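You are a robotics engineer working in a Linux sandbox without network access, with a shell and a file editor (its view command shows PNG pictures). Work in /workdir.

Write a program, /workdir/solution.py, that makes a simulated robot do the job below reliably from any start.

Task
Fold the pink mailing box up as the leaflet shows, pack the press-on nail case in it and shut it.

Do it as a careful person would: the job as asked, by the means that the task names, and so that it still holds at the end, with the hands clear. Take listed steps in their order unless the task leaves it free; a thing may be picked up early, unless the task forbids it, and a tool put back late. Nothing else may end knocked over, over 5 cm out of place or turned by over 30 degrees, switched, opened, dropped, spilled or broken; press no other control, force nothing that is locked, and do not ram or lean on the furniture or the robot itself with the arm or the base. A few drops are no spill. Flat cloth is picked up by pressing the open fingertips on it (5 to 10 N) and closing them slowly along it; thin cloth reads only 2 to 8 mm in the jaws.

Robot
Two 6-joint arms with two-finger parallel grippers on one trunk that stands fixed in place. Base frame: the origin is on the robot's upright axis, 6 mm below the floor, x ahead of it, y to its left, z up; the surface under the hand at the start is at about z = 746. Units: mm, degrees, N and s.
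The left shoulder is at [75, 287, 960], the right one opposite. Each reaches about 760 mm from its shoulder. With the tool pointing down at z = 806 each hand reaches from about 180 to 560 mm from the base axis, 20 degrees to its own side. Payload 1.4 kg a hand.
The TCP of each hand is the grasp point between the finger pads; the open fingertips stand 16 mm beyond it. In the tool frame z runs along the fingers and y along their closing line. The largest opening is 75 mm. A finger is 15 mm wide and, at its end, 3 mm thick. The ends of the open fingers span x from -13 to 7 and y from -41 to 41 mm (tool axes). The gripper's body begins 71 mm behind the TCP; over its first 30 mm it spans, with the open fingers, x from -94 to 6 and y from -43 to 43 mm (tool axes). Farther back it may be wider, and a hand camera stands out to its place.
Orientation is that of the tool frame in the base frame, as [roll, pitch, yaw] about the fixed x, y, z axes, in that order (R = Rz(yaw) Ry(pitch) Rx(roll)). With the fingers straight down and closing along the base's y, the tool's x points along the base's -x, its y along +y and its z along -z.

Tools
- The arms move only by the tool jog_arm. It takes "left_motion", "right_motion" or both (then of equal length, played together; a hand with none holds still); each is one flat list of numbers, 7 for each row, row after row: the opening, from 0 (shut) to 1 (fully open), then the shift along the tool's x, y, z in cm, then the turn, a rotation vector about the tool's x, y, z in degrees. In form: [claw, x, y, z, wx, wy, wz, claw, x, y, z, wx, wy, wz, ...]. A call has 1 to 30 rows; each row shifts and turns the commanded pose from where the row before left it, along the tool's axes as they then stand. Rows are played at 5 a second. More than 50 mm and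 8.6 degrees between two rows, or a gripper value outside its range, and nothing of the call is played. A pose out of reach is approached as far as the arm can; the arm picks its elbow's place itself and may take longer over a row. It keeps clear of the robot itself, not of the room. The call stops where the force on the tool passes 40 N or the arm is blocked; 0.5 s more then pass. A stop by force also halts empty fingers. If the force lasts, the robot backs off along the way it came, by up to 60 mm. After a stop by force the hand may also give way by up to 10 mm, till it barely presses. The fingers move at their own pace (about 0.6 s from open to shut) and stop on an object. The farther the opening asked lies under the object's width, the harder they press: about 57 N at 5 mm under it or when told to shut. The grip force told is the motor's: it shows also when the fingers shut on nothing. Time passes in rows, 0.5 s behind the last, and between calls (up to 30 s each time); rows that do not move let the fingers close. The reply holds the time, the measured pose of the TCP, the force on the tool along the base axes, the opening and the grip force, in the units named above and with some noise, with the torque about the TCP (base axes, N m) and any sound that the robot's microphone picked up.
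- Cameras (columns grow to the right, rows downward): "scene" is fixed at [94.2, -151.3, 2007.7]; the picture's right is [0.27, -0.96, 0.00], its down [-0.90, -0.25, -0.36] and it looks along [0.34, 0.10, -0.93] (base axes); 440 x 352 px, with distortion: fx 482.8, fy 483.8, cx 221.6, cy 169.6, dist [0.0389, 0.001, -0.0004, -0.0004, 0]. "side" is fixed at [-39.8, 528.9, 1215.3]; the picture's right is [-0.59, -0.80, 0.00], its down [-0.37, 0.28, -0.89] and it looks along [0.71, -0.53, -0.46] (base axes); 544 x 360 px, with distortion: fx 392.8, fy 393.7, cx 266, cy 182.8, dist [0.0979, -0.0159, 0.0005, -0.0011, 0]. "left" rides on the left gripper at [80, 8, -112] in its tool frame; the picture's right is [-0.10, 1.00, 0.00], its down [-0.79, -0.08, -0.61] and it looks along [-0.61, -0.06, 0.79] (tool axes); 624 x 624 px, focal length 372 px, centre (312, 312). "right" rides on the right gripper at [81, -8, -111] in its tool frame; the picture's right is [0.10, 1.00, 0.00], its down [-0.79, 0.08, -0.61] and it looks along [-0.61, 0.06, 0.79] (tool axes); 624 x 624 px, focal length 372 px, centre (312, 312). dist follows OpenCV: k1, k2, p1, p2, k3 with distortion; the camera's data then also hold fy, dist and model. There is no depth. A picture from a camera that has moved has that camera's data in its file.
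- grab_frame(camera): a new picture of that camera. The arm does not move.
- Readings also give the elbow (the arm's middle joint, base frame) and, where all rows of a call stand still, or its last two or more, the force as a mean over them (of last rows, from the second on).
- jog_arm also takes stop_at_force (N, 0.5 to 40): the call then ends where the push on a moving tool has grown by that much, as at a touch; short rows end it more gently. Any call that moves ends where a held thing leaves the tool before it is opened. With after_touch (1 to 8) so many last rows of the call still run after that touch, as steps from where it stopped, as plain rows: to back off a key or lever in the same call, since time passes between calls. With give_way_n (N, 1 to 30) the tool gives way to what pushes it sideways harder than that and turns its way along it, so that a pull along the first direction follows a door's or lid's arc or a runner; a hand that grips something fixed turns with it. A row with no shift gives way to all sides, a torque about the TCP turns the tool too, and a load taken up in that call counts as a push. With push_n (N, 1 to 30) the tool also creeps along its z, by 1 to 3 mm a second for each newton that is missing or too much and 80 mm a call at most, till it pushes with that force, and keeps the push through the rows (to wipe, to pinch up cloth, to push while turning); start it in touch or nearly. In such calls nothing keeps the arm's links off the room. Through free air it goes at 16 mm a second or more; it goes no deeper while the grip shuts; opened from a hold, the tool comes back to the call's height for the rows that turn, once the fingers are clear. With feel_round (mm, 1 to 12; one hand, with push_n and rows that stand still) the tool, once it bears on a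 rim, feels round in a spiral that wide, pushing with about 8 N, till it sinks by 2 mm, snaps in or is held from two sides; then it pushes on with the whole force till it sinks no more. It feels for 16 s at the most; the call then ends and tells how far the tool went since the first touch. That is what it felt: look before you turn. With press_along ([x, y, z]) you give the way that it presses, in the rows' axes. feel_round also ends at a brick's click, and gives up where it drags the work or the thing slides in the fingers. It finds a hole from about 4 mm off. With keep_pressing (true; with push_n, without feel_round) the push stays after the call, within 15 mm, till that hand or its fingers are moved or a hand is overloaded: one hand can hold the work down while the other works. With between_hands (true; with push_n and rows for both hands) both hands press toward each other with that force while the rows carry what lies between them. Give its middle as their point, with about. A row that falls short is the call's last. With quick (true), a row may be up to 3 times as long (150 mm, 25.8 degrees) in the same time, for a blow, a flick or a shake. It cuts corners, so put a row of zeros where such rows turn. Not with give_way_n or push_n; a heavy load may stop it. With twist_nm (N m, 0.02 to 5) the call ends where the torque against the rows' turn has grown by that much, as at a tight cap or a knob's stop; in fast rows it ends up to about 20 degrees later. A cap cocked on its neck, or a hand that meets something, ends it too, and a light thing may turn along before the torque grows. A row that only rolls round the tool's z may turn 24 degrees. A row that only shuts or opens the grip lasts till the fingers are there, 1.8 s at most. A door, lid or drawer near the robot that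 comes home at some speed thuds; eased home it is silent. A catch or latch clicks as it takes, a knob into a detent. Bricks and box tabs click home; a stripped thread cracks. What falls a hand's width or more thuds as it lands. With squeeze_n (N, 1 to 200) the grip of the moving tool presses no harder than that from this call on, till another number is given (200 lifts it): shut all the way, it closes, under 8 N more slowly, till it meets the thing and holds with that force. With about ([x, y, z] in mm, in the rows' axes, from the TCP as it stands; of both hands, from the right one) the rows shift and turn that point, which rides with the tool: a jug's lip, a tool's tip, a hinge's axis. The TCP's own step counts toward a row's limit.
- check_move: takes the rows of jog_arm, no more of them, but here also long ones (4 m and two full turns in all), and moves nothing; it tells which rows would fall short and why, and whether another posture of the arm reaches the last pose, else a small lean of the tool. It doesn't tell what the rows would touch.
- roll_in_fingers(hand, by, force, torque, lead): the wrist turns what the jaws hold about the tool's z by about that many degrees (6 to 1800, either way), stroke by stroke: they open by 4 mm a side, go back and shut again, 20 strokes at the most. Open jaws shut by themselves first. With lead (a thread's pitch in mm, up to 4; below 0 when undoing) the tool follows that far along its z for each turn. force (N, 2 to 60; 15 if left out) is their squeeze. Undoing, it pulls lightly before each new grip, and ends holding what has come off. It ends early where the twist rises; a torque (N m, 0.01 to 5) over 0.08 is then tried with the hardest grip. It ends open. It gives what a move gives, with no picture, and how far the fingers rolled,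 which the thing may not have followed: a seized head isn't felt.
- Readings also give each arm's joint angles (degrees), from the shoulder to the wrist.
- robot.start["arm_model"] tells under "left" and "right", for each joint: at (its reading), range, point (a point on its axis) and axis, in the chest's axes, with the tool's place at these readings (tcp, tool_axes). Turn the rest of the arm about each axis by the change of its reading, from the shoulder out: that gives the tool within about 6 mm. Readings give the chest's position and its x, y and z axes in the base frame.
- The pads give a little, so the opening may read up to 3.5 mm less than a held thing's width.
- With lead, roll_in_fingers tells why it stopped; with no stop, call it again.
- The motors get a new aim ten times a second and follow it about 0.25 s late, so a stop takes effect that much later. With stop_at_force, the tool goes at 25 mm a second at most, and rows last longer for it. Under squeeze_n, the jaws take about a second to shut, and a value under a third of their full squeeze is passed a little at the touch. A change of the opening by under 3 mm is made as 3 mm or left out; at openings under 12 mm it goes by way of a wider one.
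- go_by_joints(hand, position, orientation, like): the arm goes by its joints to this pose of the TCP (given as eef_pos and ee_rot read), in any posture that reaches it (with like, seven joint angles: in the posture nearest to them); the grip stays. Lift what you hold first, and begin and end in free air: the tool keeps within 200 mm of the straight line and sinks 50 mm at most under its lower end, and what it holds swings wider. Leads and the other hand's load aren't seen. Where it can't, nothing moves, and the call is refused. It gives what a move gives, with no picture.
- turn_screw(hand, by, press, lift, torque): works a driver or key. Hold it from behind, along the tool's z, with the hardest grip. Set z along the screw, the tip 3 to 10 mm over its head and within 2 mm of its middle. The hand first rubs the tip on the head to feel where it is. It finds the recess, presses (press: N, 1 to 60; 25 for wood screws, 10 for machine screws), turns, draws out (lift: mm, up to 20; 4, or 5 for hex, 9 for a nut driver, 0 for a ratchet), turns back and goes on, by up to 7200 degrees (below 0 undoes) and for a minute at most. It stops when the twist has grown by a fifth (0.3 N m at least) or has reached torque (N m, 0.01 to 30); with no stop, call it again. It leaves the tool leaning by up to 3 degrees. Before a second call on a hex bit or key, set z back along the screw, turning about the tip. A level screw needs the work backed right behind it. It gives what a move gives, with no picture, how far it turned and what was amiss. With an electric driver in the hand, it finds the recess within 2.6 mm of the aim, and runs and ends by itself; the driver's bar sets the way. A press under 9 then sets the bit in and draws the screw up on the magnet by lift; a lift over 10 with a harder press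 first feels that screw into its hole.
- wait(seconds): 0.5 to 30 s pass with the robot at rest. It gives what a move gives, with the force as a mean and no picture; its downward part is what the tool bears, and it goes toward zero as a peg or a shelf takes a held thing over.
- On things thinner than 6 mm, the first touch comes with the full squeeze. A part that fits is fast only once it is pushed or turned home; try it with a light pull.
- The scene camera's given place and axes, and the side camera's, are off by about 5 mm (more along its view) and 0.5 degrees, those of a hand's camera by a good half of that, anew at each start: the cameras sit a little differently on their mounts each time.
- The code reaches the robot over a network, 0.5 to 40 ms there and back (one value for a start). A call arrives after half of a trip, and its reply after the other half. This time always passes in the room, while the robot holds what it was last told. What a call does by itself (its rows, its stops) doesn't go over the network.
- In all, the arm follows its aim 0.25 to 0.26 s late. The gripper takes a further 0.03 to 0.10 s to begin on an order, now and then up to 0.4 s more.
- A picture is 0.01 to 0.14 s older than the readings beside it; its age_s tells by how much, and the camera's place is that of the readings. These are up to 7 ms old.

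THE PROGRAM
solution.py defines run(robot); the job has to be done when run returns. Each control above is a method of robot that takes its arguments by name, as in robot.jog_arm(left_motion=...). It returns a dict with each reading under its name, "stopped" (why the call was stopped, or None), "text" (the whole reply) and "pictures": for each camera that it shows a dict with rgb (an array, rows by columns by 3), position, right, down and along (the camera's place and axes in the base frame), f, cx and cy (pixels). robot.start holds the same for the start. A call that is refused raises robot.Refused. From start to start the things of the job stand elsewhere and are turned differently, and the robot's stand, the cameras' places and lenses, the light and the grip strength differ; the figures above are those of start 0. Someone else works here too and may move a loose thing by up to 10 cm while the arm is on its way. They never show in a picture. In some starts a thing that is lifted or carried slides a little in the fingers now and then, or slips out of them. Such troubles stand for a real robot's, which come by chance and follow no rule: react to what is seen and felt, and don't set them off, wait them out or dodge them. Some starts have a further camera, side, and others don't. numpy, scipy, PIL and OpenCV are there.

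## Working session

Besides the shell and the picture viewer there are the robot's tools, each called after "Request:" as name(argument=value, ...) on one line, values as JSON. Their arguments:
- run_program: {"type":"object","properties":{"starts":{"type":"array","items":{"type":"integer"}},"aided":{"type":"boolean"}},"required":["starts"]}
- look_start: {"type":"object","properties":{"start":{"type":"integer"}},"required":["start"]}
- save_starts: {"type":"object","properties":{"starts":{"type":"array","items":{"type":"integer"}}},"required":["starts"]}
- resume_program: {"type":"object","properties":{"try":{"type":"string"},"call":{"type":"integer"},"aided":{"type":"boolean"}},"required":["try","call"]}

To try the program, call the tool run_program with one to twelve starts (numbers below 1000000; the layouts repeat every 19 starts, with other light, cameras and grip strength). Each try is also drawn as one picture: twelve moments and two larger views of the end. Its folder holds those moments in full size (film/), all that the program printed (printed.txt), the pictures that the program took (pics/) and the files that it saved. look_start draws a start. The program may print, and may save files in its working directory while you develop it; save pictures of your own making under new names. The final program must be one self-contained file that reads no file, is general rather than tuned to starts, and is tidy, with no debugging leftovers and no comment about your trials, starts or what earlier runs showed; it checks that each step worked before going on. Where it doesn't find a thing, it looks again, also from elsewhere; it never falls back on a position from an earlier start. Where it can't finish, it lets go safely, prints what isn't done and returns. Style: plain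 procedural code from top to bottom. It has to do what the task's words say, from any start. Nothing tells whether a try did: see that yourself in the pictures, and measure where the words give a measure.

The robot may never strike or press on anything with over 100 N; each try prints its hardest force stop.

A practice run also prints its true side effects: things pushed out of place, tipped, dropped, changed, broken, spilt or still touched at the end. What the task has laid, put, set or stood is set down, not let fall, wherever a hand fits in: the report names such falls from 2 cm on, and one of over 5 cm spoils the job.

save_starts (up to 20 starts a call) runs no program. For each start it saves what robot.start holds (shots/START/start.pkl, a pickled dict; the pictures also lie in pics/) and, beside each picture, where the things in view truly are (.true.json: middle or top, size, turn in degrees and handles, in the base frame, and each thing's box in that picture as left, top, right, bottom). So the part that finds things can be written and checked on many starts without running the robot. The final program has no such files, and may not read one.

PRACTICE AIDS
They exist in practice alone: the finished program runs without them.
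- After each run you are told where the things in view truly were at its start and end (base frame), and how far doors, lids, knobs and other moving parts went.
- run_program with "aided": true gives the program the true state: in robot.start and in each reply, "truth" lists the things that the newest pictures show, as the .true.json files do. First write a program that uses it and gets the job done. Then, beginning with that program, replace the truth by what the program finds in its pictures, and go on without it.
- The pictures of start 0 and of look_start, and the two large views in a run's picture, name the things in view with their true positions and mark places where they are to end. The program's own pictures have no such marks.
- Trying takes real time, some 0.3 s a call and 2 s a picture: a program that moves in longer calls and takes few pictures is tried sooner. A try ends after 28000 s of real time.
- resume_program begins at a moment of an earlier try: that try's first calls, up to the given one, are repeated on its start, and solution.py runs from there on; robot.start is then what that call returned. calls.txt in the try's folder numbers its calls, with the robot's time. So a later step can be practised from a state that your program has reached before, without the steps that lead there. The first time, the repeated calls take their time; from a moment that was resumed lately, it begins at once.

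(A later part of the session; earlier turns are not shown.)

```bash
cd /workdir; sed -n 1121,1661p final.py
```

```text
         (62, 45, 0, 0, 51, (-1, 2), 1), (62, 44, 0, 0, 42, (0, 0), 1))


def ear_ways(side, end):
    ways = stick_ways(end, (side * 84, end * 38, 22), (90, 80, 100, 110))
    for _, R, _, poses in ways:
        poses += [(vec(side * x, end * 101, 21), rz(35 * side * end) @ R) for x in (126, 76)]
    return ways


def fold_ear(side, end):
    """Sweep an ear round its crease with one finger, then pinch it flat against its side."""
    name = ear(side, end)
    hand, R = best_way(ear_ways(side, end))

    def toe(opening):
        return vec(0, -side * np.sign(R[0, 1]) * opening / 2, 16)

    corner = vec(side, end, 1)
    hover(hand, corner * [126, 101, 70], rz(35 * side * end) @ R, 0)
    S.guesses = [{name: guess} for guess in (0, 25, 50, 70, 90)]
    for x, y, turn, a, opening, push, rows in SWEEP:
        tool = ry(a * side) @ rz(turn * side * end) @ R
        path(hand, corner * [x, y, 21], tool, opening, -corner * [*push, 0], toe(opening), rows=rows)
    for opening in (34, 26, 18, 10):
        path(hand, vec(side * (88 - opening / 2), end * 36, 22), None, opening, rows=1)
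    go(hand, opening=0, wait=3, squeeze=25)
    for opening in (16, 28, 40, 52):
        path(hand, vec(side * 88, end * 38, 22), None, opening, rows=1)
    path(hand, vec(side * 88, end * 42, 85), mm=12)
    go(hand, vec(side * 30, end * 55, 95))
    loosen(1.5, .7)
    need(look(hand), 'the box is not where it was')


def fold_ears(end):
    """Fold in the two back ears (end 1) or front ears (end -1), while a hand holds the other end down."""
    holder = hold_down(-end)
    for side in (-1, 1):
        if S.angle[ear(side, end)] < 83:
            fold_ear(side, end)
    park(OTHER[holder])
    park(holder)
    return min(S.angle[ear(side, end)] for side in (-1, 1)) >= 83


DOUBLED = dict(front=90, top=90, inner=90, sideL=89, sideR=89, fearL=90, fearR=90)
SPRUNG = [dict(DOUBLED, front=52, top=top, inner=inner, sideL=77, sideR=77)
          for top, inner in ((0, 36), (17, 45), (35, 70))]
# The lifting fingertip's arc: angle and radius about the front crease, lean of the tool, opening
LIFT = (0, 30, 60, 100), (71, 63, 60, 62), (-45, -42, -32, -20), (0, 0, 20, 52)


def fold_front():
    """Raise the front wall, turn it in over the ears and press its tabs home."""
    x, outer_toe = -48, vec(6, 0, 16)

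    def brace(opening):
        return outer_toe - [0, opening / 2, 0]

    def toe(opening):
        return outer_toe + [0, opening / 2, 0]

    def tool(a):
        return lean(-90, a, 25)

    if S.clicked and S.angle['front'] > 82:
        return True

    # The left hand pins the floor with one finger; its other finger waits outside the right side.
    park(RIGHT)
    hover(LEFT, vec(39, 20, 70), lean(0, 2, -30, -1), 75, brace(75))
    land(LEFT, vec(39, 20, CARD), .9 * PIN, brace(75))

    # The right hand goes under the raised inner wall and lifts the front wall by it.
    hover(RIGHT, vec(x, -180, 40), tool(-45), 0)
    S.guesses, S.clicked = [{name: S.angle[name] for name in DOUBLED}, *SPRUNG, DOUBLED], False
    curled = S.angle['top'] + S.angle['inner'] > 85
    if curled:
        path(RIGHT, vec(x, -105, 68), opening=60, point=toe(60), wait=2)
        path(RIGHT, vec(x, -32, 68), point=toe(60), mm=8)
    else:
        path(RIGHT, vec(x, -175, 4), point=toe(0))
        path(RIGHT, vec(x, -140, 4), point=toe(0), mm=8)
        for f in np.linspace(0, 102, 22)[1:]:
            r, a, opening = (np.interp(f, LIFT[0], values) for values in LIFT[1:])
            path(RIGHT, vec(x, -69 - r * cos(f), 1.5 + r * sin(f)), tool(a), opening, point=toe(opening), rows=1)
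    play(RIGHT)

    # With the right side set upright, its ear stops the wall, and the inner wall is pressed over.
    go(LEFT, at(LEFT, brace(75)), None, 49, .9 * PIN, brace(52), rows=3, wait=3, squeeze=10)
    if curled:
        path(RIGHT, vec(x, -36, 40), tool(-25), 44, -3 * UP, toe(44), rows=5)
    else:
        for y, z, force in ((-54, 65, (0, 2, -2)), (-44, 65, (0, 3, -2)), (-38, 58, (0, 3, -5))):
            path(RIGHT, vec(x, y, z), force=vec(*force), point=toe(52), rows=2)
    play(RIGHT)
    for force in np.linspace(10, 18, 22).clip(0, 14.5):
        z = at(RIGHT, toe(52))[2]
        if z < 34:
            break
        go(RIGHT, vec(x, -38, z), force=vec(0, 1, -force), point=toe(52), rows=2, wait=15)
    need(z < 34, 'the inner wall does not go over the ears')
    path(RIGHT, vec(x, -44, 22), tool(-14), 44, -9 * UP, toe(44), rows=4, wait=2)
    go(RIGHT, vec(x, -48, 13), tool(-8), 30, vec(0, -1, -5), toe(30), rows=4, wait=2, squeeze=15)
    go(RIGHT, vec(x, -63, 10), tool(-4), 0, rows=3, wait=6, squeeze=40)
    go(LEFT, at(LEFT), opening=70, rows=3, wait=2, squeeze=30)
    go(LEFT, at(LEFT) + [10, 35, 70])
    go(RIGHT, at(RIGHT), tool(0), 0, -2 * UP, rows=2, wait=5, squeeze=60)
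    need(7 < width(RIGHT) < 26, 'the front wall is not doubled')
    S.angle.update(DOUBLED, top=57, inner=121)
    S.guesses = [{}]
    loosen(4, 1.5)
    return press_tabs_home()


def press_tabs_home():
    """While the right hand keeps the wall doubled, the left fingertips bear on its inner top edge."""
    ridge, aside = vec(65, -63, 0), vec(97, -52, 75)

    def come_down():
        path(LEFT, ridge + 65 * UP, mm=15)
        path(LEFT, ridge + 50 * UP, mm=8, wait=2)
        go(LEFT, ridge + 48 * UP, force=-8 * UP, rows=5, wait=1)

    def bear(force, wait=3):
        for _ in range(3):
            if abs(at(LEFT)[1] - ridge[1]) < 17:
                go(LEFT, ridge + at(LEFT) * UP, force=-force * UP, rows=3, wait=wait)
                if at(LEFT)[2] > 22:
                    return
            ridge[1] -= 4 * np.sign(at(LEFT)[1] - ridge[1])
            path(LEFT, at(LEFT), rows=3)
            path(LEFT, at(LEFT) * [1, 1, 0] + 65 * UP, mm=15)
            come_down()
        raise Balked('the fingers slide off the front wall')

    look(LEFT)
    S.guesses = [DOUBLED, *SPRUNG]
    travel(LEFT, aside, rx(-12) @ ry(4) @ stick(-120, 0), 18)
    come_down()
    for force in (20, 24, 27, 28):
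        bear(force)
        for opening in (13, 0):  # eased, the tabs sink to the floor; pinched, they slide to their slots
            if not S.clicked:
                go(RIGHT, opening=opening, wait=5, squeeze=force - 8)
        if S.clicked:
            break
    go(RIGHT, opening=30, wait=4, squeeze=30)
    for force in (28, 28, 29, 30):
        bear(force, 10)
        if S.reply['left_wrist_force'][2] > 32:
            break
    path(LEFT, at(LEFT), rows=5)
    path(LEFT, at(LEFT) + 30 * UP)
    path(LEFT, aside)
    park(LEFT)
    go(RIGHT, at(RIGHT) + 65 * UP, opening=40, mm=15)
    loosen(4, 1.5)
    hover(RIGHT, vec(20, -50, 100), lean(-90, 0, 25), 75)
    return S.clicked and S.angle['front'] > 82


# ---------------------------------------------------------------- the case

GRIP = vec(0, 0, 8)  # where the fingertips go, in the case's frame


def note_case(case):
    """Keep the case's pose, and leave it out of the looks at the box."""
    p = seen_from_box(case, ZERO)[0]
    S.case, S.packed = case, abs(p[0]) < 45 and abs(p[1]) < 45 and S.angle['front'] > 80
    origin, axes = frame_of(case)
    S.cargo = [] if S.packed else [origin + block((-.5, .5), (-.5, .5), (0, 1)) * (CASE + 4) @ axes.T]


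def locate_case(*cams):
    """Find the case in these pictures or else in new ones, passing over places where a near look has missed it."""
    for cam in itertools.chain(cams, pictures_of_table()):
        case = find_case(cam, *WORKSPACE)
        if case is not None and all(norm(case[:2] - spot) > 20 for spot in S.missed):
            return note_case(case)
    S.missed = []
    raise Balked('the case is nowhere to be seen')


def hover_over_case(hand, p, R, opening):
    """Go to a pose in the case's frame, till a look from there shows the case where it is expected."""
    park(OTHER[hand])
    for move in (travel, go, go, go):
        move(hand, *seen_from_box(S.case, p, R), opening)
        case = find_case(picture(hand), S.case[:2], 190)
        S.missed = [*S.missed, S.case[:2]] if case is None else []
        need(case is not None, 'the case is not where it was')
        case[2] = S.case[2] + wrap(case[2] - S.case[2], 180)
        shift = case - S.case
        note_case(case)
        if norm(shift) < 15:
            return
        need(posture(hand, *seen_from_box(case, p, R))[1] > 0, 'the case has moved out of reach')
    raise Balked('the case does not keep still')


def grip_ways():
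    return [(hand, R, abs(fan) / 8 + abs(a) / 2, [(GRIP, R), (GRIP + 55 * UP, R)]) for hand in HANDS
            for fan in range(-40, 41, 10) for a in (0, 6, -6) for flip in (1, -1) for R in [lean(90, a, fan, flip)]]


def shift_case(keep_clear, reach):
    """Slide the case away from these points, and if asked into reach.  False if it lies well as it is."""
    spots = frame_of(S.case)[0] + block(range(-200, 201, 10), range(-200, 201, 10), [0])
    offsets = np.abs((keep_clear - spots[:, None]) @ rz(S.case[2]))[..., :2] - CASE[:2] / 2
    lack = (25 - offsets.max(-1).min(-1)).clip(0)
    for normal, offset in S.edges:
        lack += (min(offset + 80, S.case[:2] @ normal) - spots[:, :2] @ normal).clip(0)
    if reach:
        lack += (5 - rate(grip_ways(), spots, rz(S.case[2])).max(0)).clip(0)
    if lack[len(spots) // 2] < 4:
        return False
    spot = spots[(10 * cv2.blur(lack.reshape(41, 41), (5, 5)).ravel() + norm(spots[:, :2] - S.case[:2])).argmin()]

    def stations():
        return np.linspace(S.case, [*spot[:2], S.case[2]], int(norm(spot[:2] - S.case[:2]) / 12) + 2)

    p = (CASE[2] - 2) * UP
    ways = [(hand, R, a / 8, [(p, R)]) for hand in HANDS for out in range(0, 360, 15)
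            for a in (0, 20, 32, 42, 50) for flip in (1, -1) for R in [lean(out, a, 0, flip)]]
    hand, R, count = longest_way(ways, stations())
    need(count > 1, 'the case is out of reach')
    hover_over_case(hand, p + 45 * UP, R, 75)
    poses = [seen_from_box(station, p, R) for station in stations()[:count]]
    path(hand, opening=0, wait=3)
    path(hand, poses[0][0] + 4 * UP, poses[0][1], mm=8)
    path(hand, *poses[0], force=-4 * UP, rows=4)
    for pose in poses + 2 * poses[-1:]:
        path(hand, *pose, force=-4 * UP, rows=1)
    path(hand, rows=2, wait=1)
    go(hand, poses[-1][0] + 50 * UP)
    locate_case()
    return True


def clear_the_table():
    """Get the case out of the way of the blank and of the hands that fold it."""
    locate_case()
    start = S.x[BOX][[0, 1, 3]]
    start[2] = HOME[2] + wrap(start[2] - HOME[2])
    blank = SAMPLES[::8, 1:4] * [1, 1, 0] - MIDDLE
    middles = np.linspace(start + rz(start[2]) @ MIDDLE, HOME + rz(HOME[2]) @ MIDDLE, 12)
    swept = [frame_of(pose)[0] + blank @ rz(pose[2]).T for pose in middles]
    hands = frame_of(HOME)[0] + block((-110, -60, -10), (-180, -230), [0]) @ rz(HOME[2]).T
    return not all(shift_case(np.concatenate(swept + [hands]), False) for _ in range(2))


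def pack_case():
    """Take the case across its width and set it down in the middle of the box."""
    locate_case()
    if S.packed:
        return True
    card = place(frames(S.angle, *box()), SAMPLES[::5, 0].astype(int), SAMPLES[::5, 1:4] * [1, 1, 0])
    need(not all(shift_case(card, True) for _ in range(3)), 'the case cannot be brought into reach')
    ways, (o, B) = grip_ways(), box()
    inside = np.array([rate(ways, o, B @ rz(turn)) for turn in (0, 180)])
    best = np.minimum(rate(ways, *frame_of(S.case)), inside.max(0) + 3).argmax()
    hand, R = ways[best][:2]
    grip = GRIP + R @ [0, 0, 6] * [1, 1, 0]
    hover_over_case(hand, grip + 32 * UP, R, 75)
    p, turn = seen_from_box(S.case, grip)[0], rz(180 * inside[:, best].argmax())
    path(hand, *seen_from_box(S.case, grip + 24 * UP, R))
    path(hand, p, mm=10, wait=1)
    go(hand, opening=0, wait=5, squeeze=20)
    need(abs(width(hand) - CASE[1]) < 6, 'the case is not in the fingers')
    S.cargo, S.carrier, goal = [], hand, turn @ grip + [0, 6, CARD]
    path(hand, p + 58 * UP, mm=20)
    path(hand, goal + 55 * UP, turn @ R, mm=25)
    path(hand, goal, mm=10)
    go(hand, goal, force=-3 * UP, rows=2, wait=1)
    need(at(hand)[2] < goal[2] + 10, 'the case does not go down into the box')
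    S.carrier = None
    path(hand, opening=72, rows=2, wait=3)
    go(hand, goal + 70 * UP, mm=20)
    loosen(3, 1)
    locate_case(picture(hand))
    return S.packed


# ---------------------------------------------------------------- the lid

SPAN = 59  # opening of the left hand, with one finger on the lid and the other behind the back wall
TUCKER = FRONT_VIEW[1]
BACK_VIEW = vec(0, 230, 190), lean(90, -25, -10, -1)
LET_GO = (34, 50), (84, 50), (104, 35), (104, 60), (171, 90), (180, 88)  # how lid and flap may stand by themselves
LID_PLACE = HOME + [8, -50, 0], [(-40, -40)], [(130, 220), (70, 360)]


def behind_lid(turn, reach):
    """A point of the lid's outside, `reach` from its crease, when the lid has come round by `turn`."""
    return on_panel('lid', (0, 112 + reach, -2), back=min(turn, 90), lid=max(0, turn - 90))


def pusher(a):
    return lean(90, -a, -10, -1)


def raise_lid():
    """Tip the tray so that a finger gets under the lid, and bend back wall and lid up with that finger."""
    grip, pivot, R = vec(0, -65.5, 18), vec(0, -70, 0), lean(-90, 0, 21)
    park(RIGHT)
    hover(LEFT, vec(0, 295, 70), pusher(48), 0)
    hover(RIGHT, grip + 60 * UP, R, 44)
    path(RIGHT, grip, mm=14)
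    go(RIGHT, opening=0, wait=2, squeeze=25)
    need(5 < width(RIGHT) < 14, 'the front wall is not in the fingers')
    S.guesses, S.height = [dict(back=a, lid=0) for a in (0, 20, 35, 50)], OVER_LID
    go(RIGHT, pivot + rx(13) @ (grip - pivot), rx(13) @ R, force=-2 * UP, rows=5, wait=2)
    path(LEFT, vec(0, 262, 20))
    go(LEFT, vec(0, 222, 13), mm=15, wait=1)
    go(RIGHT, grip, R, force=-8 * UP, rows=4)
    for turn in (*range(15, 106, 5), 105, *range(95, 24, -10)):
        path(LEFT, behind_lid(turn, np.interp(turn, (15, 45), (112, 100))), rows=1)
    go(LEFT, wait=2)
    go(RIGHT, grip, opening=44, wait=3)
    go(RIGHT, grip + 60 * UP, mm=20)
    loosen(5, 1.5)
    hover(LEFT, *BACK_VIEW, SPAN)
    return S.angle['back'] > 20


def lid_turn():
    return S.angle['back'] + S.angle['lid']


def lid_guesses(*guesses):
    return [dict(back=back, lid=turn - back, flap=flap) for turn, flap in guesses
            for back in [np.interp(turn, (34, 84, 104, 150), (34, 50, 51, 87))]]


def look_at_lid(*guesses):
    """How far the lid has come round, given guesses at that and at the flap's angle."""
    loosen(6, 2)
    S.guesses = lid_guesses(*guesses)
    seen = look(RIGHT)
    S.guesses = lid_guesses(*LET_GO)
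    need(seen, 'the lid is not where it should be')
    return lid_turn()


def stand_off():
    path(RIGHT, at(RIGHT) * [1, 0, 1] + [0, -105, 2], mm=7)
    path(RIGHT, FRONT_VIEW[0])
    go(RIGHT, opening=75, wait=2)


def tuck_flap():
    """The left hand brings the lid over and backs the box; the right one leads the flap in behind the front wall."""
    toe, heel = (vec(0, s * SPAN / 2, 16) for s in np.sign(pusher(0)[1, 1]) * vec(-1, 1))
    stop, loose = vec(0, -73, 37), S.angle['flap']

    def over_lid(**angles):
        origin = on_panel('lid', ZERO, **angles)
        return (at(LEFT, toe) - origin) @ (on_panel('lid', -UP, **angles) - origin)

    def rock(turn, touch, back=85, push=0, down=0):
        """Rock the left hand on its finger behind the back wall till the other one stops the lid at `turn`."""
        change = rx(np.degrees((over_lid(back=back, lid=turn - back) - touch) / SPAN))
        R = change @ box()[1].T @ true_pose(LEFT, S.q[LEFT])[1]
        go(LEFT, None, R, force=vec(0, -push, -down), point=heel, deg=2, strain=S.strain[LEFT])

    def tuck(turn, back, flap):
        p = on_panel('flap', (x, 260, -2), back=back, lid=turn - back, flap=flap)
        steer(RIGHT, p, TUCKER)

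    def lower_lid():
        for _ in range(4):
            turn = look_at_lid((156, loose), (146, loose), (134, loose))
            if turn > 151:
                return turn, over_lid()
            rock(155, over_lid(), S.angle['back'])
        raise Balked('the lid does not come over')

    def flap_bend():
        _, y, z = at(RIGHT) - on_panel('flap', (0, 240, CARD / 2))
        return 270 + atan2(y, -z) - lid_turn() if z < -10 else 0

    # The right fingers keep the box from sliding while the lid comes over.
    travel(LEFT, *BACK_VIEW, SPAN)
    look(LEFT)
    hover(RIGHT, *FRONT_VIEW, 75)
    S.guesses = lid_guesses(*LET_GO)
    path(RIGHT, opening=0, wait=4)
    path(RIGHT, stop + [0, -15, 3])
    go(RIGHT, stop, rows=2)
    if S.angle['lid'] < 28:
        travel(LEFT, vec(0, 255, 70), pusher(48), SPAN, toe)
        for turn in range(30, 91, 5):
            path(LEFT, behind_lid(turn, np.interp(turn, (40, 90), (100, 54))), point=toe, rows=1)
        play(LEFT)
        for turn in (100, 110, 120, 130, 140, 148):
            steer(LEFT, behind_lid(turn, 52), pusher(np.interp(turn, (130, 150), (48, 40))), toe)
    else:  # a lid that is creased already comes over when the back wall is pushed upright
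        travel(LEFT, vec(0, 175, 26), pusher(42), SPAN, heel)
        go(LEFT, vec(0, 76, 26), point=heel, mm=8)
    for _ in range(3):
        steer(LEFT, vec(0, 68, 32), pusher(38), heel)
    lower_lid()
    stand_off()
    turn, touch = lower_lid()

    # The right fingers take the lid over by its flap, bend the flap under and go down with it.
    x = at(LEFT, heel)[0]
    path(RIGHT, opening=0, wait=4)
    path(RIGHT, on_panel('flap', (x, 260, -15)))
    go(RIGHT, on_panel('flap', (x, 260, -3)), rows=3)
    rock(turn - 4, touch, 87)
    for angles in np.linspace((turn + 1, 90, loose + 5), (158, 86, 90), 4):
        tuck(*angles)
    goal = 158
    for count in range(24):
        rock(goal + (goal > 158), touch, push=min(2.5, 1 + count / 2), down=1)
        tuck(goal, 85, 116)
        turn = look_at_lid((goal, 80), (goal, 98), (goal - 2, 116), (goal - 12, loose))
        need(turn > 150, 'the flap has slipped from the fingers')
        if turn > 166 and flap_bend() > 92:
            break
        goal = max(goal + .7, turn + 2.5) if flap_bend() > 98 else max(158, goal - 1)
    for share in (1, .6, .3, 0):
        rock(171, touch, 86, 2.5 * share, 2)
        go(RIGHT, vec(x, -66 + 8 * share, 53), strain=share * S.strain[RIGHT], rows=2)
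    stand_off()
    outcomes = (170, 90), (178, 88), (163, 60), (155, 45)
    for goal in (175, 179, 183):
        if look_at_lid(*outcomes) > 175:
            break
        rock(goal, touch, 86, down=2)
    rock(158, touch)
    need(look_at_lid(*outcomes) > 165, 'the flap does not go in')
    go(LEFT, at(LEFT) + [0, 40, 40], mm=15)


def shut_lid():
    """Tuck the flap in, press the lid down and see that it stays."""
    if lid_turn() < 164:
        bring_box(*LID_PLACE)
        tuck_flap()
    park(LEFT)
    hover(RIGHT, *FRONT_VIEW, 75)
    need(lid_turn() > 164, 'the lid has sprung open')
    S.guesses = lid_guesses(*LET_GO)
    path(RIGHT, opening=0, wait=4)
    path(RIGHT, vec(0, -70, 95))
    go(RIGHT, behind_lid(lid_turn(), 115) + 4 * UP)
    for z in (58, 51, 45, 45, 45):
        steer(RIGHT, vec(0, -46, z), TUCKER)
    path(RIGHT, at(RIGHT) + [0, -3, 12], mm=4)
    path(RIGHT, FRONT_VIEW[0])
    go(RIGHT, opening=75, wait=15)
    return look_at_lid(*LET_GO) > 177


# ---------------------------------------------------------------- the job

def set_up(robot):
    S.robot, S.reply = robot, robot.start
    S.x = np.r_[ARM_MEAN, ARM_MEAN, HOME[:2], 740, HOME[2]]
    S.cov = np.diag(np.r_[ARM_SPREAD, ARM_SPREAD, 0, 0, 8, 0] ** 2)
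    S.angle, S.guesses, S.looks = dict.fromkeys(NAMES[1:], 0.), [{}], dict.fromkeys(HANDS, 0)
    S.shifts, S.opening = {hand: [] for hand in HANDS}, dict.fromkeys(HANDS, 75)
    S.aim, S.last, S.q, S.heading, S.force, S.strain = {}, {}, {}, {}, {}, {}
    S.edges, S.height, S.cargo, S.carrier, S.packed, S.clicked = NO_EDGES, OVER_TRAY, [], None, False, False
    S.missed = []
    reset_aims()
    drop_moves()


def let_go():
    """Ease off, open the fingers and take both hands away."""
    S.queue = []
    for hand in sorted(HANDS, key=lambda hand: norm(S.force[hand])) * 2:
        try:
            if S.carrier == hand and width(hand) > 20:
                go(hand, at(hand) * [1, 1, 0] + GRIP, mm=10)
            S.carrier = None if S.carrier == hand else S.carrier
            if at(hand)[2] < 70:
                go(hand, at(hand), opening=min(75, width(hand) + 25), rows=4, wait=2, squeeze=30)
            park(hand)
        except Balked as trouble:
            print('While letting go:', trouble)


def attempt(title, place, step, *args):
    """Do a step with the box at its place.  If it fails, let go, find the box again and do it anew."""
    S.doubts = [{}]
    for count in range(6):
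        try:
            if count and step is not locate_box:
                S.guesses = S.guesses if S.guesses[0] else S.doubts
                need(locate_box(), 'the box is nowhere to be seen')
            if place:
                bring_box(*place)
            need(step(*args), 'it does not look done')
            return
        except Balked as trouble:
            print(f'Trouble with {title}: {trouble}')
            let_go()
    raise Balked(title)


def steps():
    """Title, place (pose, points that bear load, points that need room), function and its arguments."""
    tray = HOME, [(-86, 0), (-30, -95)]
    inner = HOME, [(-15, -125)]
    return [('finding the blank', None, locate_box),
            ('the left hand\'s survey', None, survey, LEFT),
            ('the right hand\'s survey', None, survey, RIGHT),
            ('making room', None, clear_the_table),
            ('the left hand\'s survey', tray, survey, LEFT),
            ('the right hand\'s survey', tray, survey, RIGHT),
            ('the left side', tray, fold, 'sideL', 77, 163),
            ('the right side', tray, fold, 'sideR', 77, 163),
            ('the back ears', tray, fold_ears, 1),
            ('the front ears', tray, fold_ears, -1),
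            ('the inner wall\'s crease', inner, fold, 'inner', 28, 110),
            ('the front wall', tray, fold_front),
            ('the left wing', LID_PLACE, fold, 'wingL', 88, 178),
            ('the right wing', LID_PLACE, fold, 'wingR', 88, 178),
            ('the lid\'s flap', LID_PLACE, fold, 'flap', 45, 115),
            ('packing the case', LID_PLACE, pack_case),
            ('raising the lid', LID_PLACE, raise_lid),
            ('shutting the lid', None, shut_lid)]


def run(robot):
    set_up(robot)
    remaining = steps()
    try:
        while remaining:
            attempt(*remaining[0])
            remaining.pop(0)
        let_go()
    except Balked:
        print('Not done:', ', '.join(step[0] for step in remaining))
```

Request:
run_program(starts=[76,77,78,79,80,81,82,83,84,85])

```text
start 76: the program ran to its end; ended at 1016 s after 484 calls; force stops 0; side effects: none; picture: runs/104_start76/film.png
truly, at the start (base frame, mm): pink mailing box middle [484.0, 27.0, 748.0], turned 38.0 degrees; press-on nail case middle [670.0, -242.0, 757.0], turned -140.0 degrees; pink mailing box inside top [482.0, 29.0, 749.0], turned 38.0 degrees; pink mailing box left lid wing middle [296.0, 107.0, 748.0], turned to 0.0 degrees (shut 90.0, open 0.0); pink mailing box left back ear middle [343.0, 31.0, 748.0], turned to 0.0 degrees (shut 90.0, open 0.0); pink mailing box lid middle [374.0, 165.0, 748.0], turned to 0.0 degrees (shut 90.0, open 0.0); pink mailing box back wall middle [427.0, 98.0, 748.0], turned to -0.0 degrees (shut 90.0, open 0.0); pink mailing box lid flap middle [324.0, 229.0, 748.0], turned to 0.0 degrees (shut 90.0, open 0.0); pink mailing box left side middle [399.0, -40.0, 748.0], turned to 0.0 degrees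 (shut 90.0, open 0.0); pink mailing box right lid wing middle [449.0, 228.0, 748.0], turned to 0.0 degrees (shut 90.0, open 0.0); pink mailing box right back ear middle [512.0, 165.0, 748.0], turned to 0.0 degrees (shut 90.0, open 0.0); pink mailing box right side middle [568.0, 94.0, 748.0], turned to 0.0 degrees (shut 90.0, open 0.0); pink mailing box left front ear middle [456.0, -113.0, 748.0], turned to -0.0 degrees (shut 90.0, open 0.0); pink mailing box front wall middle [540.0, -44.0, 748.0], turned to -0.0 degrees (shut 90.0, open 0.0); pink mailing box wall top middle [555.0, -63.0, 748.0], turned to -0.0 degrees (shut 90.0, open 0.0); pink mailing box inner wall middle [570.0, -83.0, 748.0], turned to 0.0 degrees (shut 90.0, open 0.0)
truly, at the end (base frame, mm): pink mailing box middle [433.0, -35.0, 748.0], turned 14.0 degrees; press-on nail case middle [432.0, -30.0, 760.0], turned -163.0 degrees; pink mailing box inside top [432.0, -33.0, 749.0], turned 14.0 degrees; pink mailing box left front ear middle [391.0, -114.0, 770.0], turned to 89.5 degrees (shut 90.0, open 0.0); pink mailing box wall top middle [449.0, -99.0, 791.0], turned to 90.4 degrees (shut 90.0, open 0.0); pink mailing box front wall middle [450.0, -102.0, 770.0], turned to 89.3 degrees (shut 90.0, open 0.0); pink mailing box left side middle [349.0, -57.0, 770.0], turned to 89.5 degrees (shut 90.0, open 0.0); pink mailing box inner wall middle [448.0, -95.0, 770.0], turned to 88.6 degrees (shut 90.0, open 0.0); pink mailing box left lid wing middle [354.0, -50.0, 773.0], turned to 98.3 degrees (shut 90.0, open 0.0); pink mailing box lid flap middle [447.0, -91.0, 769.0], turned to 84.7 degrees (shut 90.0, open 0.0); pink mailing box lid middle [431.0, -28.0, 789.0], turned to 94.8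 degrees (shut 90.0, open 0.0); pink mailing box back wall middle [415.0, 33.0, 770.0], turned to 87.3 degrees (shut 90.0, open 0.0); pink mailing box left back ear middle [356.0, 13.0, 770.0], turned to 89.3 degrees (shut 90.0, open 0.0); pink mailing box right front ear middle [507.0, -84.0, 770.0], turned to 89.5 degrees (shut 90.0, open 0.0); pink mailing box right back ear middle [476.0, 44.0, 770.0], turned to 89.6 degrees (shut 90.0, open 0.0); pink mailing box right lid wing middle [511.0, -10.0, 772.0], turned to 87.5 degrees (shut 90.0, open 0.0)
truly, parts that move: pink mailing box left lid wing turns from 90 (shut) to 0 (open) degrees: 0 at the start, 0 to 172 on the way, 98.3 at the end; pink mailing box left back ear turns from 90 (shut) to 0 (open) degrees: 0 at the start, -10.1 to 172 on the way, 89.3 at the end; pink mailing box lid turns from 90 (shut) to 0 (open) degrees: 0 at the start, 0 to 94.8 on the way, 94.8 at the end; pink mailing box back wall turns from 90 (shut) to 0 (open) degrees: -0 at the start, -0.5 to 90.7 on the way, 87.3 at the end; pink mailing box lid flap turns from 90 (shut) to 0 (open) degrees: 0 at the start, 0 to 129.5 on the way, 84.7 at the end; pink mailing box left side turns from 90 (shut) to 0 (open) degrees: 0 at the start, 0 to 138.8 on the way, 89.5 at the end; pink mailing box right lid wing turns from 90 (shut) to 0 (open) degrees: 0 at the start, 0 to 172 on the way, 87.5 at the end; pink mailing box right back ear turns from 90 (shut) to 0 (open) degrees: 0 at the start, -6.1 to 172 on the way, 89.6 at the end

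start 77: the program ran to its end; ended at 1123 s after 545 calls; force stops 0; side effects: none; picture: runs/104_start77/film.png
truly, at the start (base frame, mm): pink mailing box middle [491.0, 52.0, 736.0], turned 46.0 degrees; press-on nail case middle [602.0, -168.0, 746.0], turned 167.0 degrees; pink mailing box inside top [490.0, 53.0, 738.0], turned 46.0 degrees; pink mailing box left lid wing middle [294.0, 105.0, 736.0], turned to 0.0 degrees (shut 90.0, open 0.0); pink mailing box lid middle [364.0, 174.0, 736.0], turned to 0.0 degrees (shut 90.0, open 0.0); pink mailing box left back ear middle [352.0, 36.0, 736.0], turned to 0.0 degrees (shut 90.0, open 0.0); pink mailing box lid flap middle [305.0, 230.0, 736.0], turned to 0.0 degrees (shut 90.0, open 0.0); pink mailing box back wall middle [426.0, 115.0, 736.0], turned to -0.0 degrees (shut 90.0, open 0.0); pink mailing box left side middle [417.0, -26.0, 736.0], turned to 0.0 degrees (shut 90.0, open 0.0); pink mailing box right lid wing middle [430.0, 247.0, 736.0], turned to 0.0 degrees (shut 90.0, open 0.0); pink mailing box right back ear middle [501.0, 192.0, 736.0], turned to 0.0 degrees (shut 90.0, open 0.0); pink mailing box right side middle [566.0, 130.0, 736.0], turned to 0.0 degrees (shut 90.0, open 0.0); pink mailing box left front ear middle [484.0, -90.0, 736.0], turned to -0.0 degrees (shut 90.0, open 0.0); pink mailing box front wall middle [557.0, -11.0, 736.0], turned to -0.0 degrees (shut 90.0, open 0.0); pink mailing box wall top middle [575.0, -28.0, 736.0], turned to -0.0 degrees (shut 90.0, open 0.0); pink mailing box inner wall middle [593.0, -45.0, 736.0], turned to 0.0 degrees (shut 90.0, open 0.0)
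truly, at the end (base frame, mm): pink mailing box middle [429.0, -16.0, 736.0], turned 15.0 degrees; press-on nail case middle [430.0, -10.0, 749.0], turned -166.0 degrees; pink mailing box inside top [429.0, -14.0, 738.0], turned 15.0 degrees; pink mailing box left front ear middle [388.0, -94.0, 758.0], turned to 89.5 degrees (shut 90.0, open 0.0); pink mailing box wall top middle [446.0, -79.0, 779.0], turned to 90.9 degrees (shut 90.0, open 0.0); pink mailing box front wall middle [447.0, -83.0, 758.0], turned to 89.3 degrees (shut 90.0, open 0.0); pink mailing box left side middle [345.0, -37.0, 758.0], turned to 89.5 degrees (shut 90.0, open 0.0); pink mailing box inner wall middle [445.0, -76.0, 758.0], turned to 88.2 degrees (shut 90.0, open 0.0); pink mailing box lid flap middle [444.0, -71.0, 758.0], turned to 85.1 degrees (shut 90.0, open 0.0); pink mailing box left lid wing middle [351.0, -31.0, 761.0], turned to 97.3 degrees (shut 90.0, open 0.0); pink mailing box back wall middle [412.0, 52.0, 758.0], turned to 87.2 degrees (shut 90.0, open 0.0); pink mailing box left back ear middle [352.0, 33.0, 758.0], turned to 89.3 degrees (shut 90.0, open 0.0); pink mailing box right back ear middle [473.0, 64.0, 758.0], turned to 89.3 degrees (shut 90.0, open 0.0); pink mailing box lid middle [428.0, -9.0, 777.0], turned to 94.5 degrees (shut 90.0, open 0.0); pink mailing box right front ear middle [504.0, -64.0, 758.0], turned to 89.5 degrees (shut 90.0, open 0.0); pink mailing box right lid wing middle [506.0, 9.0, 761.0], turned to 97.3 degrees (shut 90.0, open 0.0)
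truly, parts that move: pink mailing box left lid wing turns from 90 (shut) to 0 (open) degrees: 0 at the start, 0 to 172 on the way, 97.3 at the end; pink mailing box lid turns from 90 (shut) to 0 (open) degrees: 0 at the start, 0 to 94.5 on the way, 94.5 at the end; pink mailing box left back ear turns from 90 (shut) to 0 (open) degrees: 0 at the start, -12.4 to 172 on the way, 89.3 at the end; pink mailing box lid flap turns from 90 (shut) to 0 (open) degrees: 0 at the start, 0 to 144.9 on the way, 85.1 at the end; pink mailing box back wall turns from 90 (shut) to 0 (open) degrees: -0 at the start, -0.5 to 90.7 on the way, 87.2 at the end; pink mailing box left side turns from 90 (shut) to 0 (open) degrees: 0 at the start, 0 to 139.9 on the way, 89.5 at the end; pink mailing box right lid wing turns from 90 (shut) to 0 (open) degrees: 0 at the start, 0 to 172 on the way, 97.3 at the end; pink mailing box right back ear turns from 90 (shut) to 0 (open) degrees: 0 at the start, -14.3 to 172 on the way, 89.3 at the end
Trouble with making room: it does not look done
Trouble with the right side: it does not look done

start 78: the program ran to its end; ended at 1008 s after 490 calls; force stops 0; side effects: none; picture: runs/104_start78/film.png
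truly, at the start (base frame, mm): pink mailing box middle [470.0, 251.0, 740.0], turned 53.0 degrees; press-on nail case middle [680.0, -36.0, 750.0], turned -99.0 degrees; pink mailing box inside top [469.0, 252.0, 742.0], turned 53.0 degrees; pink mailing box left back ear middle [333.0, 219.0, 740.0], turned to 0.0 degrees (shut 90.0, open 0.0); pink mailing box left lid wing middle [268.0, 280.0, 740.0], turned to 0.0 degrees (shut 90.0, open 0.0); pink mailing box back wall middle [397.0, 305.0, 740.0], turned to -0.0 degrees (shut 90.0, open 0.0); pink mailing box lid middle [329.0, 357.0, 740.0], turned to 0.0 degrees (shut 90.0, open 0.0); pink mailing box left side middle [405.0, 164.0, 740.0], turned to 0.0 degrees (shut 90.0, open 0.0); pink mailing box lid flap middle [264.0, 405.0, 740.0], turned to 0.0 degrees (shut 90.0, open 0.0); pink mailing box right lid wing middle [385.0, 437.0, 740.0], turned to 0.0 degrees (shut 90.0, open 0.0); pink mailing box right back ear middle [462.0, 391.0, 740.0], turned to 0.0 degrees (shut 90.0, open 0.0); pink mailing box left front ear middle [479.0, 109.0, 740.0], turned to -0.0 degrees (shut 90.0, open 0.0); pink mailing box front wall middle [543.0, 196.0, 740.0], turned to -0.0 degrees (shut 90.0, open 0.0); pink mailing box right side middle [535.0, 337.0, 740.0], turned to 0.0 degrees (shut 90.0, open 0.0); pink mailing box wall top middle [562.0, 182.0, 740.0], turned to -0.0 degrees (shut 90.0, open 0.0); pink mailing box inner wall middle [582.0, 167.0, 740.0], turned to 0.0 degrees (shut 90.0, open 0.0)
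truly, at the end (base frame, mm): pink mailing box middle [435.0, 19.0, 740.0], turned 17.0 degrees; press-on nail case middle [433.0, 24.0, 753.0], turned -163.0 degrees; pink mailing box inside top [435.0, 21.0, 742.0], turned 17.0 degrees; pink mailing box left back ear middle [357.0, 65.0, 762.0], turned to 89.4 degrees (shut 90.0, open 0.0); pink mailing box back wall middle [415.0, 87.0, 762.0], turned to 87.1 degrees (shut 90.0, open 0.0); pink mailing box left front ear middle [397.0, -61.0, 762.0], turned to 89.5 degrees (shut 90.0, open 0.0); pink mailing box right back ear middle [476.0, 100.0, 762.0], turned to 89.4 degrees (shut 90.0, open 0.0); pink mailing box wall top middle [454.0, -44.0, 784.0], turned to 84.2 degrees (shut 90.0, open 0.0); pink mailing box lid middle [433.0, 26.0, 783.0], turned to 93.1 degrees (shut 90.0, open 0.0); pink mailing box front wall middle [455.0, -47.0, 762.0], turned to 89.3 degrees (shut 90.0, open 0.0); pink mailing box left side middle [352.0, -5.0, 762.0], turned to 89.1 degrees (shut 90.0, open 0.0); pink mailing box inner wall middle [453.0, -40.0, 763.0], turned to 94.8 degrees (shut 90.0, open 0.0); pink mailing box lid flap middle [452.0, -36.0, 766.0], turned to 86.3 degrees (shut 90.0, open 0.0); pink mailing box left lid wing middle [357.0, 1.0, 767.0], turned to 97.6 degrees (shut 90.0, open 0.0); pink mailing box right lid wing middle [511.0, 47.0, 767.0], turned to 95.6 degrees (shut 90.0, open 0.0); pink mailing box right side middle [518.0, 44.0, 762.0], turned to 89.1 degrees (shut 90.0, open 0.0)
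truly, parts that move: pink mailing box left back ear turns from 90 (shut) to 0 (open) degrees: 0 at the start, -10.8 to 172 on the way, 89.4 at the end; pink mailing box left lid wing turns from 90 (shut) to 0 (open) degrees: 0 at the start, 0 to 172 on the way, 97.6 at the end; pink mailing box back wall turns from 90 (shut) to 0 (open) degrees: -0 at the start, -0.6 to 90.8 on the way, 87.1 at the end; pink mailing box lid turns from 90 (shut) to 0 (open) degrees: 0 at the start, 0 to 93.2 on the way, 93.1 at the end; pink mailing box left side turns from 90 (shut) to 0 (open) degrees: 0 at the start, 0 to 139.3 on the way, 89.1 at the end; pink mailing box lid flap turns from 90 (shut) to 0 (open) degrees: 0 at the start, 0 to 132.1 on the way, 86.3 at the end; pink mailing box right lid wing turns from 90 (shut) to 0 (open) degrees: 0 at the start, 0 to 172 on the way, 95.6 at the end; pink mailing box right back ear turns from 90 (shut) to 0 (open) degrees: 0 at the start, -6.8 to 172 on the way, 89.4 at the end

start 79: the program ran to its end; ended at 1058 s after 493 calls; force stops 0; side effects: none; picture: runs/104_start79/film.png
truly, at the start (base frame, mm): pink mailing box middle [477.0, 88.0, 735.0], turned 48.0 degrees; press-on nail case middle [662.0, -75.0, 745.0], turned 174.0 degrees; pink mailing box inside top [476.0, 89.0, 737.0], turned 48.0 degrees; pink mailing box left lid wing middle [279.0, 136.0, 735.0], turned to 0.0 degrees (shut 90.0, open 0.0); pink mailing box lid middle [347.0, 207.0, 735.0], turned to 0.0 degrees (shut 90.0, open 0.0); pink mailing box lid flap middle [287.0, 262.0, 735.0], turned to 0.0 degrees (shut 90.0, open 0.0); pink mailing box left back ear middle [338.0, 69.0, 735.0], turned to 0.0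 degrees (shut 90.0, open 0.0); pink mailing box back wall middle [410.0, 149.0, 735.0], turned to -0.0 degrees (shut 90.0, open 0.0); pink mailing box right lid wing middle [411.0, 281.0, 735.0], turned to 0.0 degrees (shut 90.0, open 0.0); pink mailing box left side middle [404.0, 8.0, 735.0], turned to 0.0 degrees (shut 90.0, open 0.0); pink mailing box left front ear middle [473.0, -54.0, 735.0], turned to -0.0 degrees (shut 90.0, open 0.0); pink mailing box right back ear middle [483.0, 229.0, 735.0], turned to 0.0 degrees (shut 90.0, open 0.0); pink mailing box right side middle [550.0, 168.0, 735.0], turned to 0.0 degrees (shut 90.0, open 0.0); leaflet middle [535.0, 415.0, 867.0], turned -31.0 degrees; pink mailing box front wall middle [544.0, 27.0, 735.0], turned to -0.0 degrees (shut 90.0, open 0.0); pink mailing box wall top middle [563.0, 10.0, 735.0], turned to -0.0 degrees (shut 90.0, open 0.0)
truly, at the end (base frame, mm): pink mailing box middle [415.0, -49.0, 735.0], turned 16.0 degrees; press-on nail case middle [416.0, -43.0, 748.0], turned -163.0 degrees; pink mailing box inside top [415.0, -47.0, 737.0], turned 16.0 degrees; pink mailing box left front ear middle [376.0, -129.0, 757.0], turned to 89.5 degrees (shut 90.0, open 0.0); leaflet middle [535.0, 415.0, 867.0], turned -31.0 degrees; pink mailing box wall top middle [434.0, -112.0, 779.0], turned to 88.0 degrees (shut 90.0, open 0.0); pink mailing box front wall middle [435.0, -115.0, 757.0], turned to 89.3 degrees (shut 90.0, open 0.0); pink mailing box left side middle [332.0, -73.0, 757.0], turned to 89.3 degrees (shut 90.0, open 0.0); pink mailing box inner wall middle [433.0, -109.0, 758.0], turned to 91.1 degrees (shut 90.0, open 0.0); pink mailing box left lid wing middle [337.0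, -67.0, 761.0], turned to 98.6 degrees (shut 90.0, open 0.0); pink mailing box lid flap middle [431.0, -104.0, 759.0], turned to 85.5 degrees (shut 90.0, open 0.0); pink mailing box lid middle [413.0, -42.0, 777.0], turned to 94.0 degrees (shut 90.0, open 0.0); pink mailing box right front ear middle [491.0, -95.0, 757.0], turned to 89.5 degrees (shut 90.0, open 0.0); pink mailing box back wall middle [396.0, 19.0, 757.0], turned to 87.2 degrees (shut 90.0, open 0.0); pink mailing box left back ear middle [337.0, -3.0, 757.0], turned to 89.4 degrees (shut 90.0, open 0.0); pink mailing box right back ear middle [457.0, 32.0, 757.0], turned to 89.4 degrees (shut 90.0, open 0.0)
truly, parts that move: pink mailing box left lid wing turns from 90 (shut) to 0 (open) degrees: 0 at the start, 0 to 172 on the way, 98.6 at the end; pink mailing box lid turns from 90 (shut) to 0 (open) degrees: 0 at the start, -0.1 to 94 on the way, 94 at the end; pink mailing box lid flap turns from 90 (shut) to 0 (open) degrees: 0 at the start, 0 to 136.3 on the way, 85.5 at the end; pink mailing box left back ear turns from 90 (shut) to 0 (open) degrees: 0 at the start, -15.4 to 172 on the way, 89.4 at the end; pink mailing box back wall turns from 90 (shut) to 0 (open) degrees: -0 at the start, -0.8 to 90.8 on the way, 87.2 at the end; pink mailing box right lid wing turns from 90 (shut) to 0 (open) degrees: 0 at the start, 0 to 172 on the way, 97.6 at the end; pink mailing box left side turns from 90 (shut) to 0 (open) degrees: 0 at the start, 0 to 141.7 on the way, 89.3 at the end; pink mailing box left front ear turns from 90 (shut) to 0 (open) degrees: -0 at the start, -15.4 to 172 on the way, 89.5 at the end

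start 80: the program ran to its end; ended at 1052 s after 503 calls; force stops 0; side effects: none; picture: runs/104_start80/film.png
truly, at the start (base frame, mm): pink mailing box middle [437.0, 188.0, 737.0], turned 89.0 degrees; press-on nail case middle [662.0, 38.0, 746.0], turned -99.0 degrees; pink mailing box inside top [435.0, 188.0, 738.0], turned 89.0 degrees; pink mailing box right lid wing middle [259.0, 289.0, 737.0], turned to 0.0 degrees (shut 90.0, open 0.0); pink mailing box right back ear middle [348.0, 298.0, 737.0], turned to 0.0 degrees (shut 90.0, open 0.0); pink mailing box back wall middle [346.0, 190.0, 737.0], turned to -0.0 degrees (shut 90.0, open 0.0); pink mailing box lid middle [260.0, 191.0, 737.0], turned to -0.0 degrees (shut 90.0, open 0.0); pink mailing box lid flap middle [179.0, 192.0, 737.0], turned to 0.0 degrees (shut 90.0, open 0.0); pink mailing box right side middle [438.0, 297.0, 737.0], turned to 0.0 degrees (shut 90.0, open 0.0); pink mailing box left lid wing middle [256.0, 93.0, 737.0], turned to 0.0 degrees (shut 90.0, open 0.0); pink mailing box left back ear middle [345.0, 82.0, 737.0], turned to 0.0 degrees (shut 90.0, open 0.0); pink mailing box left side middle [435.0, 80.0, 737.0], turned to 0.0 degrees (shut 90.0, open 0.0); pink mailing box front wall middle [527.0, 187.0, 737.0], turned to -0.0 degrees (shut 90.0, open 0.0); pink mailing box right front ear middle [531.0, 295.0, 737.0], turned to -0.0 degrees (shut 90.0, open 0.0); pink mailing box wall top middle [552.0, 187.0, 737.0], turned to -0.0 degrees (shut 90.0, open 0.0); pink mailing box inner wall middle [577.0, 186.0, 737.0], turned to 0.0 degrees (shut 90.0, open 0.0)
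truly, at the end (base frame, mm): pink mailing box middle [436.0, 30.0, 737.0], turned 14.0 degrees; press-on nail case middle [431.0, 33.0, 749.0], turned -165.0 degrees; pink mailing box inside top [435.0, 31.0, 738.0], turned 14.0 degrees; pink mailing box left back ear middle [360.0, 79.0, 758.0], turned to 89.3 degrees (shut 90.0, open 0.0); pink mailing box back wall middle [419.0, 98.0, 758.0], turned to 87.1 degrees (shut 90.0, open 0.0); pink mailing box right back ear middle [481.0, 108.0, 758.0], turned to 89.6 degrees (shut 90.0, open 0.0); pink mailing box left front ear middle [393.0, -48.0, 759.0], turned to 89.5 degrees (shut 90.0, open 0.0); pink mailing box lid middle [434.0, 37.0, 779.0], turned to 93.3 degrees (shut 90.0, open 0.0); pink mailing box left lid wing middle [357.0, 15.0, 763.0], turned to 96.8 degrees (shut 90.0, open 0.0); pink mailing box wall top middle [451.0, -35.0, 780.0], turned to 91.1 degrees (shut 90.0, open 0.0); pink mailing box left side middle [352.0, 9.0, 758.0], turned to 89.5 degrees (shut 90.0, open 0.0); pink mailing box front wall middle [452.0, -38.0, 758.0], turned to 89.3 degrees (shut 90.0, open 0.0); pink mailing box inner wall middle [451.0, -31.0, 759.0], turned to 88.0 degrees (shut 90.0, open 0.0); pink mailing box lid flap middle [449.0, -26.0, 762.0], turned to 86.2 degrees (shut 90.0, open 0.0); leaflet middle [607.0, 502.0, 868.0], turned -45.0 degrees; pink mailing box right lid wing middle [515.0, 53.0, 763.0], turned to 88.4 degrees (shut 90.0, open 0.0)
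truly, parts that move: pink mailing box right lid wing turns from 90 (shut) to 0 (open) degrees: 0 at the start, 0 to 172 on the way, 88.4 at the end; pink mailing box right back ear turns from 90 (shut) to 0 (open) degrees: 0 at the start, -8.3 to 172 on the way, 89.6 at the end; pink mailing box back wall turns from 90 (shut) to 0 (open) degrees: -0 at the start, -1 to 90.7 on the way, 87.1 at the end; pink mailing box lid turns from 90 (shut) to 0 (open) degrees: -0 at the start, -0.2 to 93.3 on the way, 93.3 at the end; pink mailing box lid flap turns from 90 (shut) to 0 (open) degrees: 0 at the start, 0 to 137 on the way, 86.2 at the end; pink mailing box right side turns from 90 (shut) to 0 (open) degrees: 0 at the start, 0 to 138.1 on the way, 89.6 at the end; pink mailing box left lid wing turns from 90 (shut) to 0 (open) degrees: 0 at the start, 0 to 172 on the way, 96.8 at the end; pink mailing box left back ear turns from 90 (shut) to 0 (open) degrees: 0 at the start, -16.3 to 172 on the way, 89.3 at the end

start 81: the program ran to its end; ended at 1020 s after 475 calls; force stops 0; side effects: none; picture: runs/104_start81/film.png
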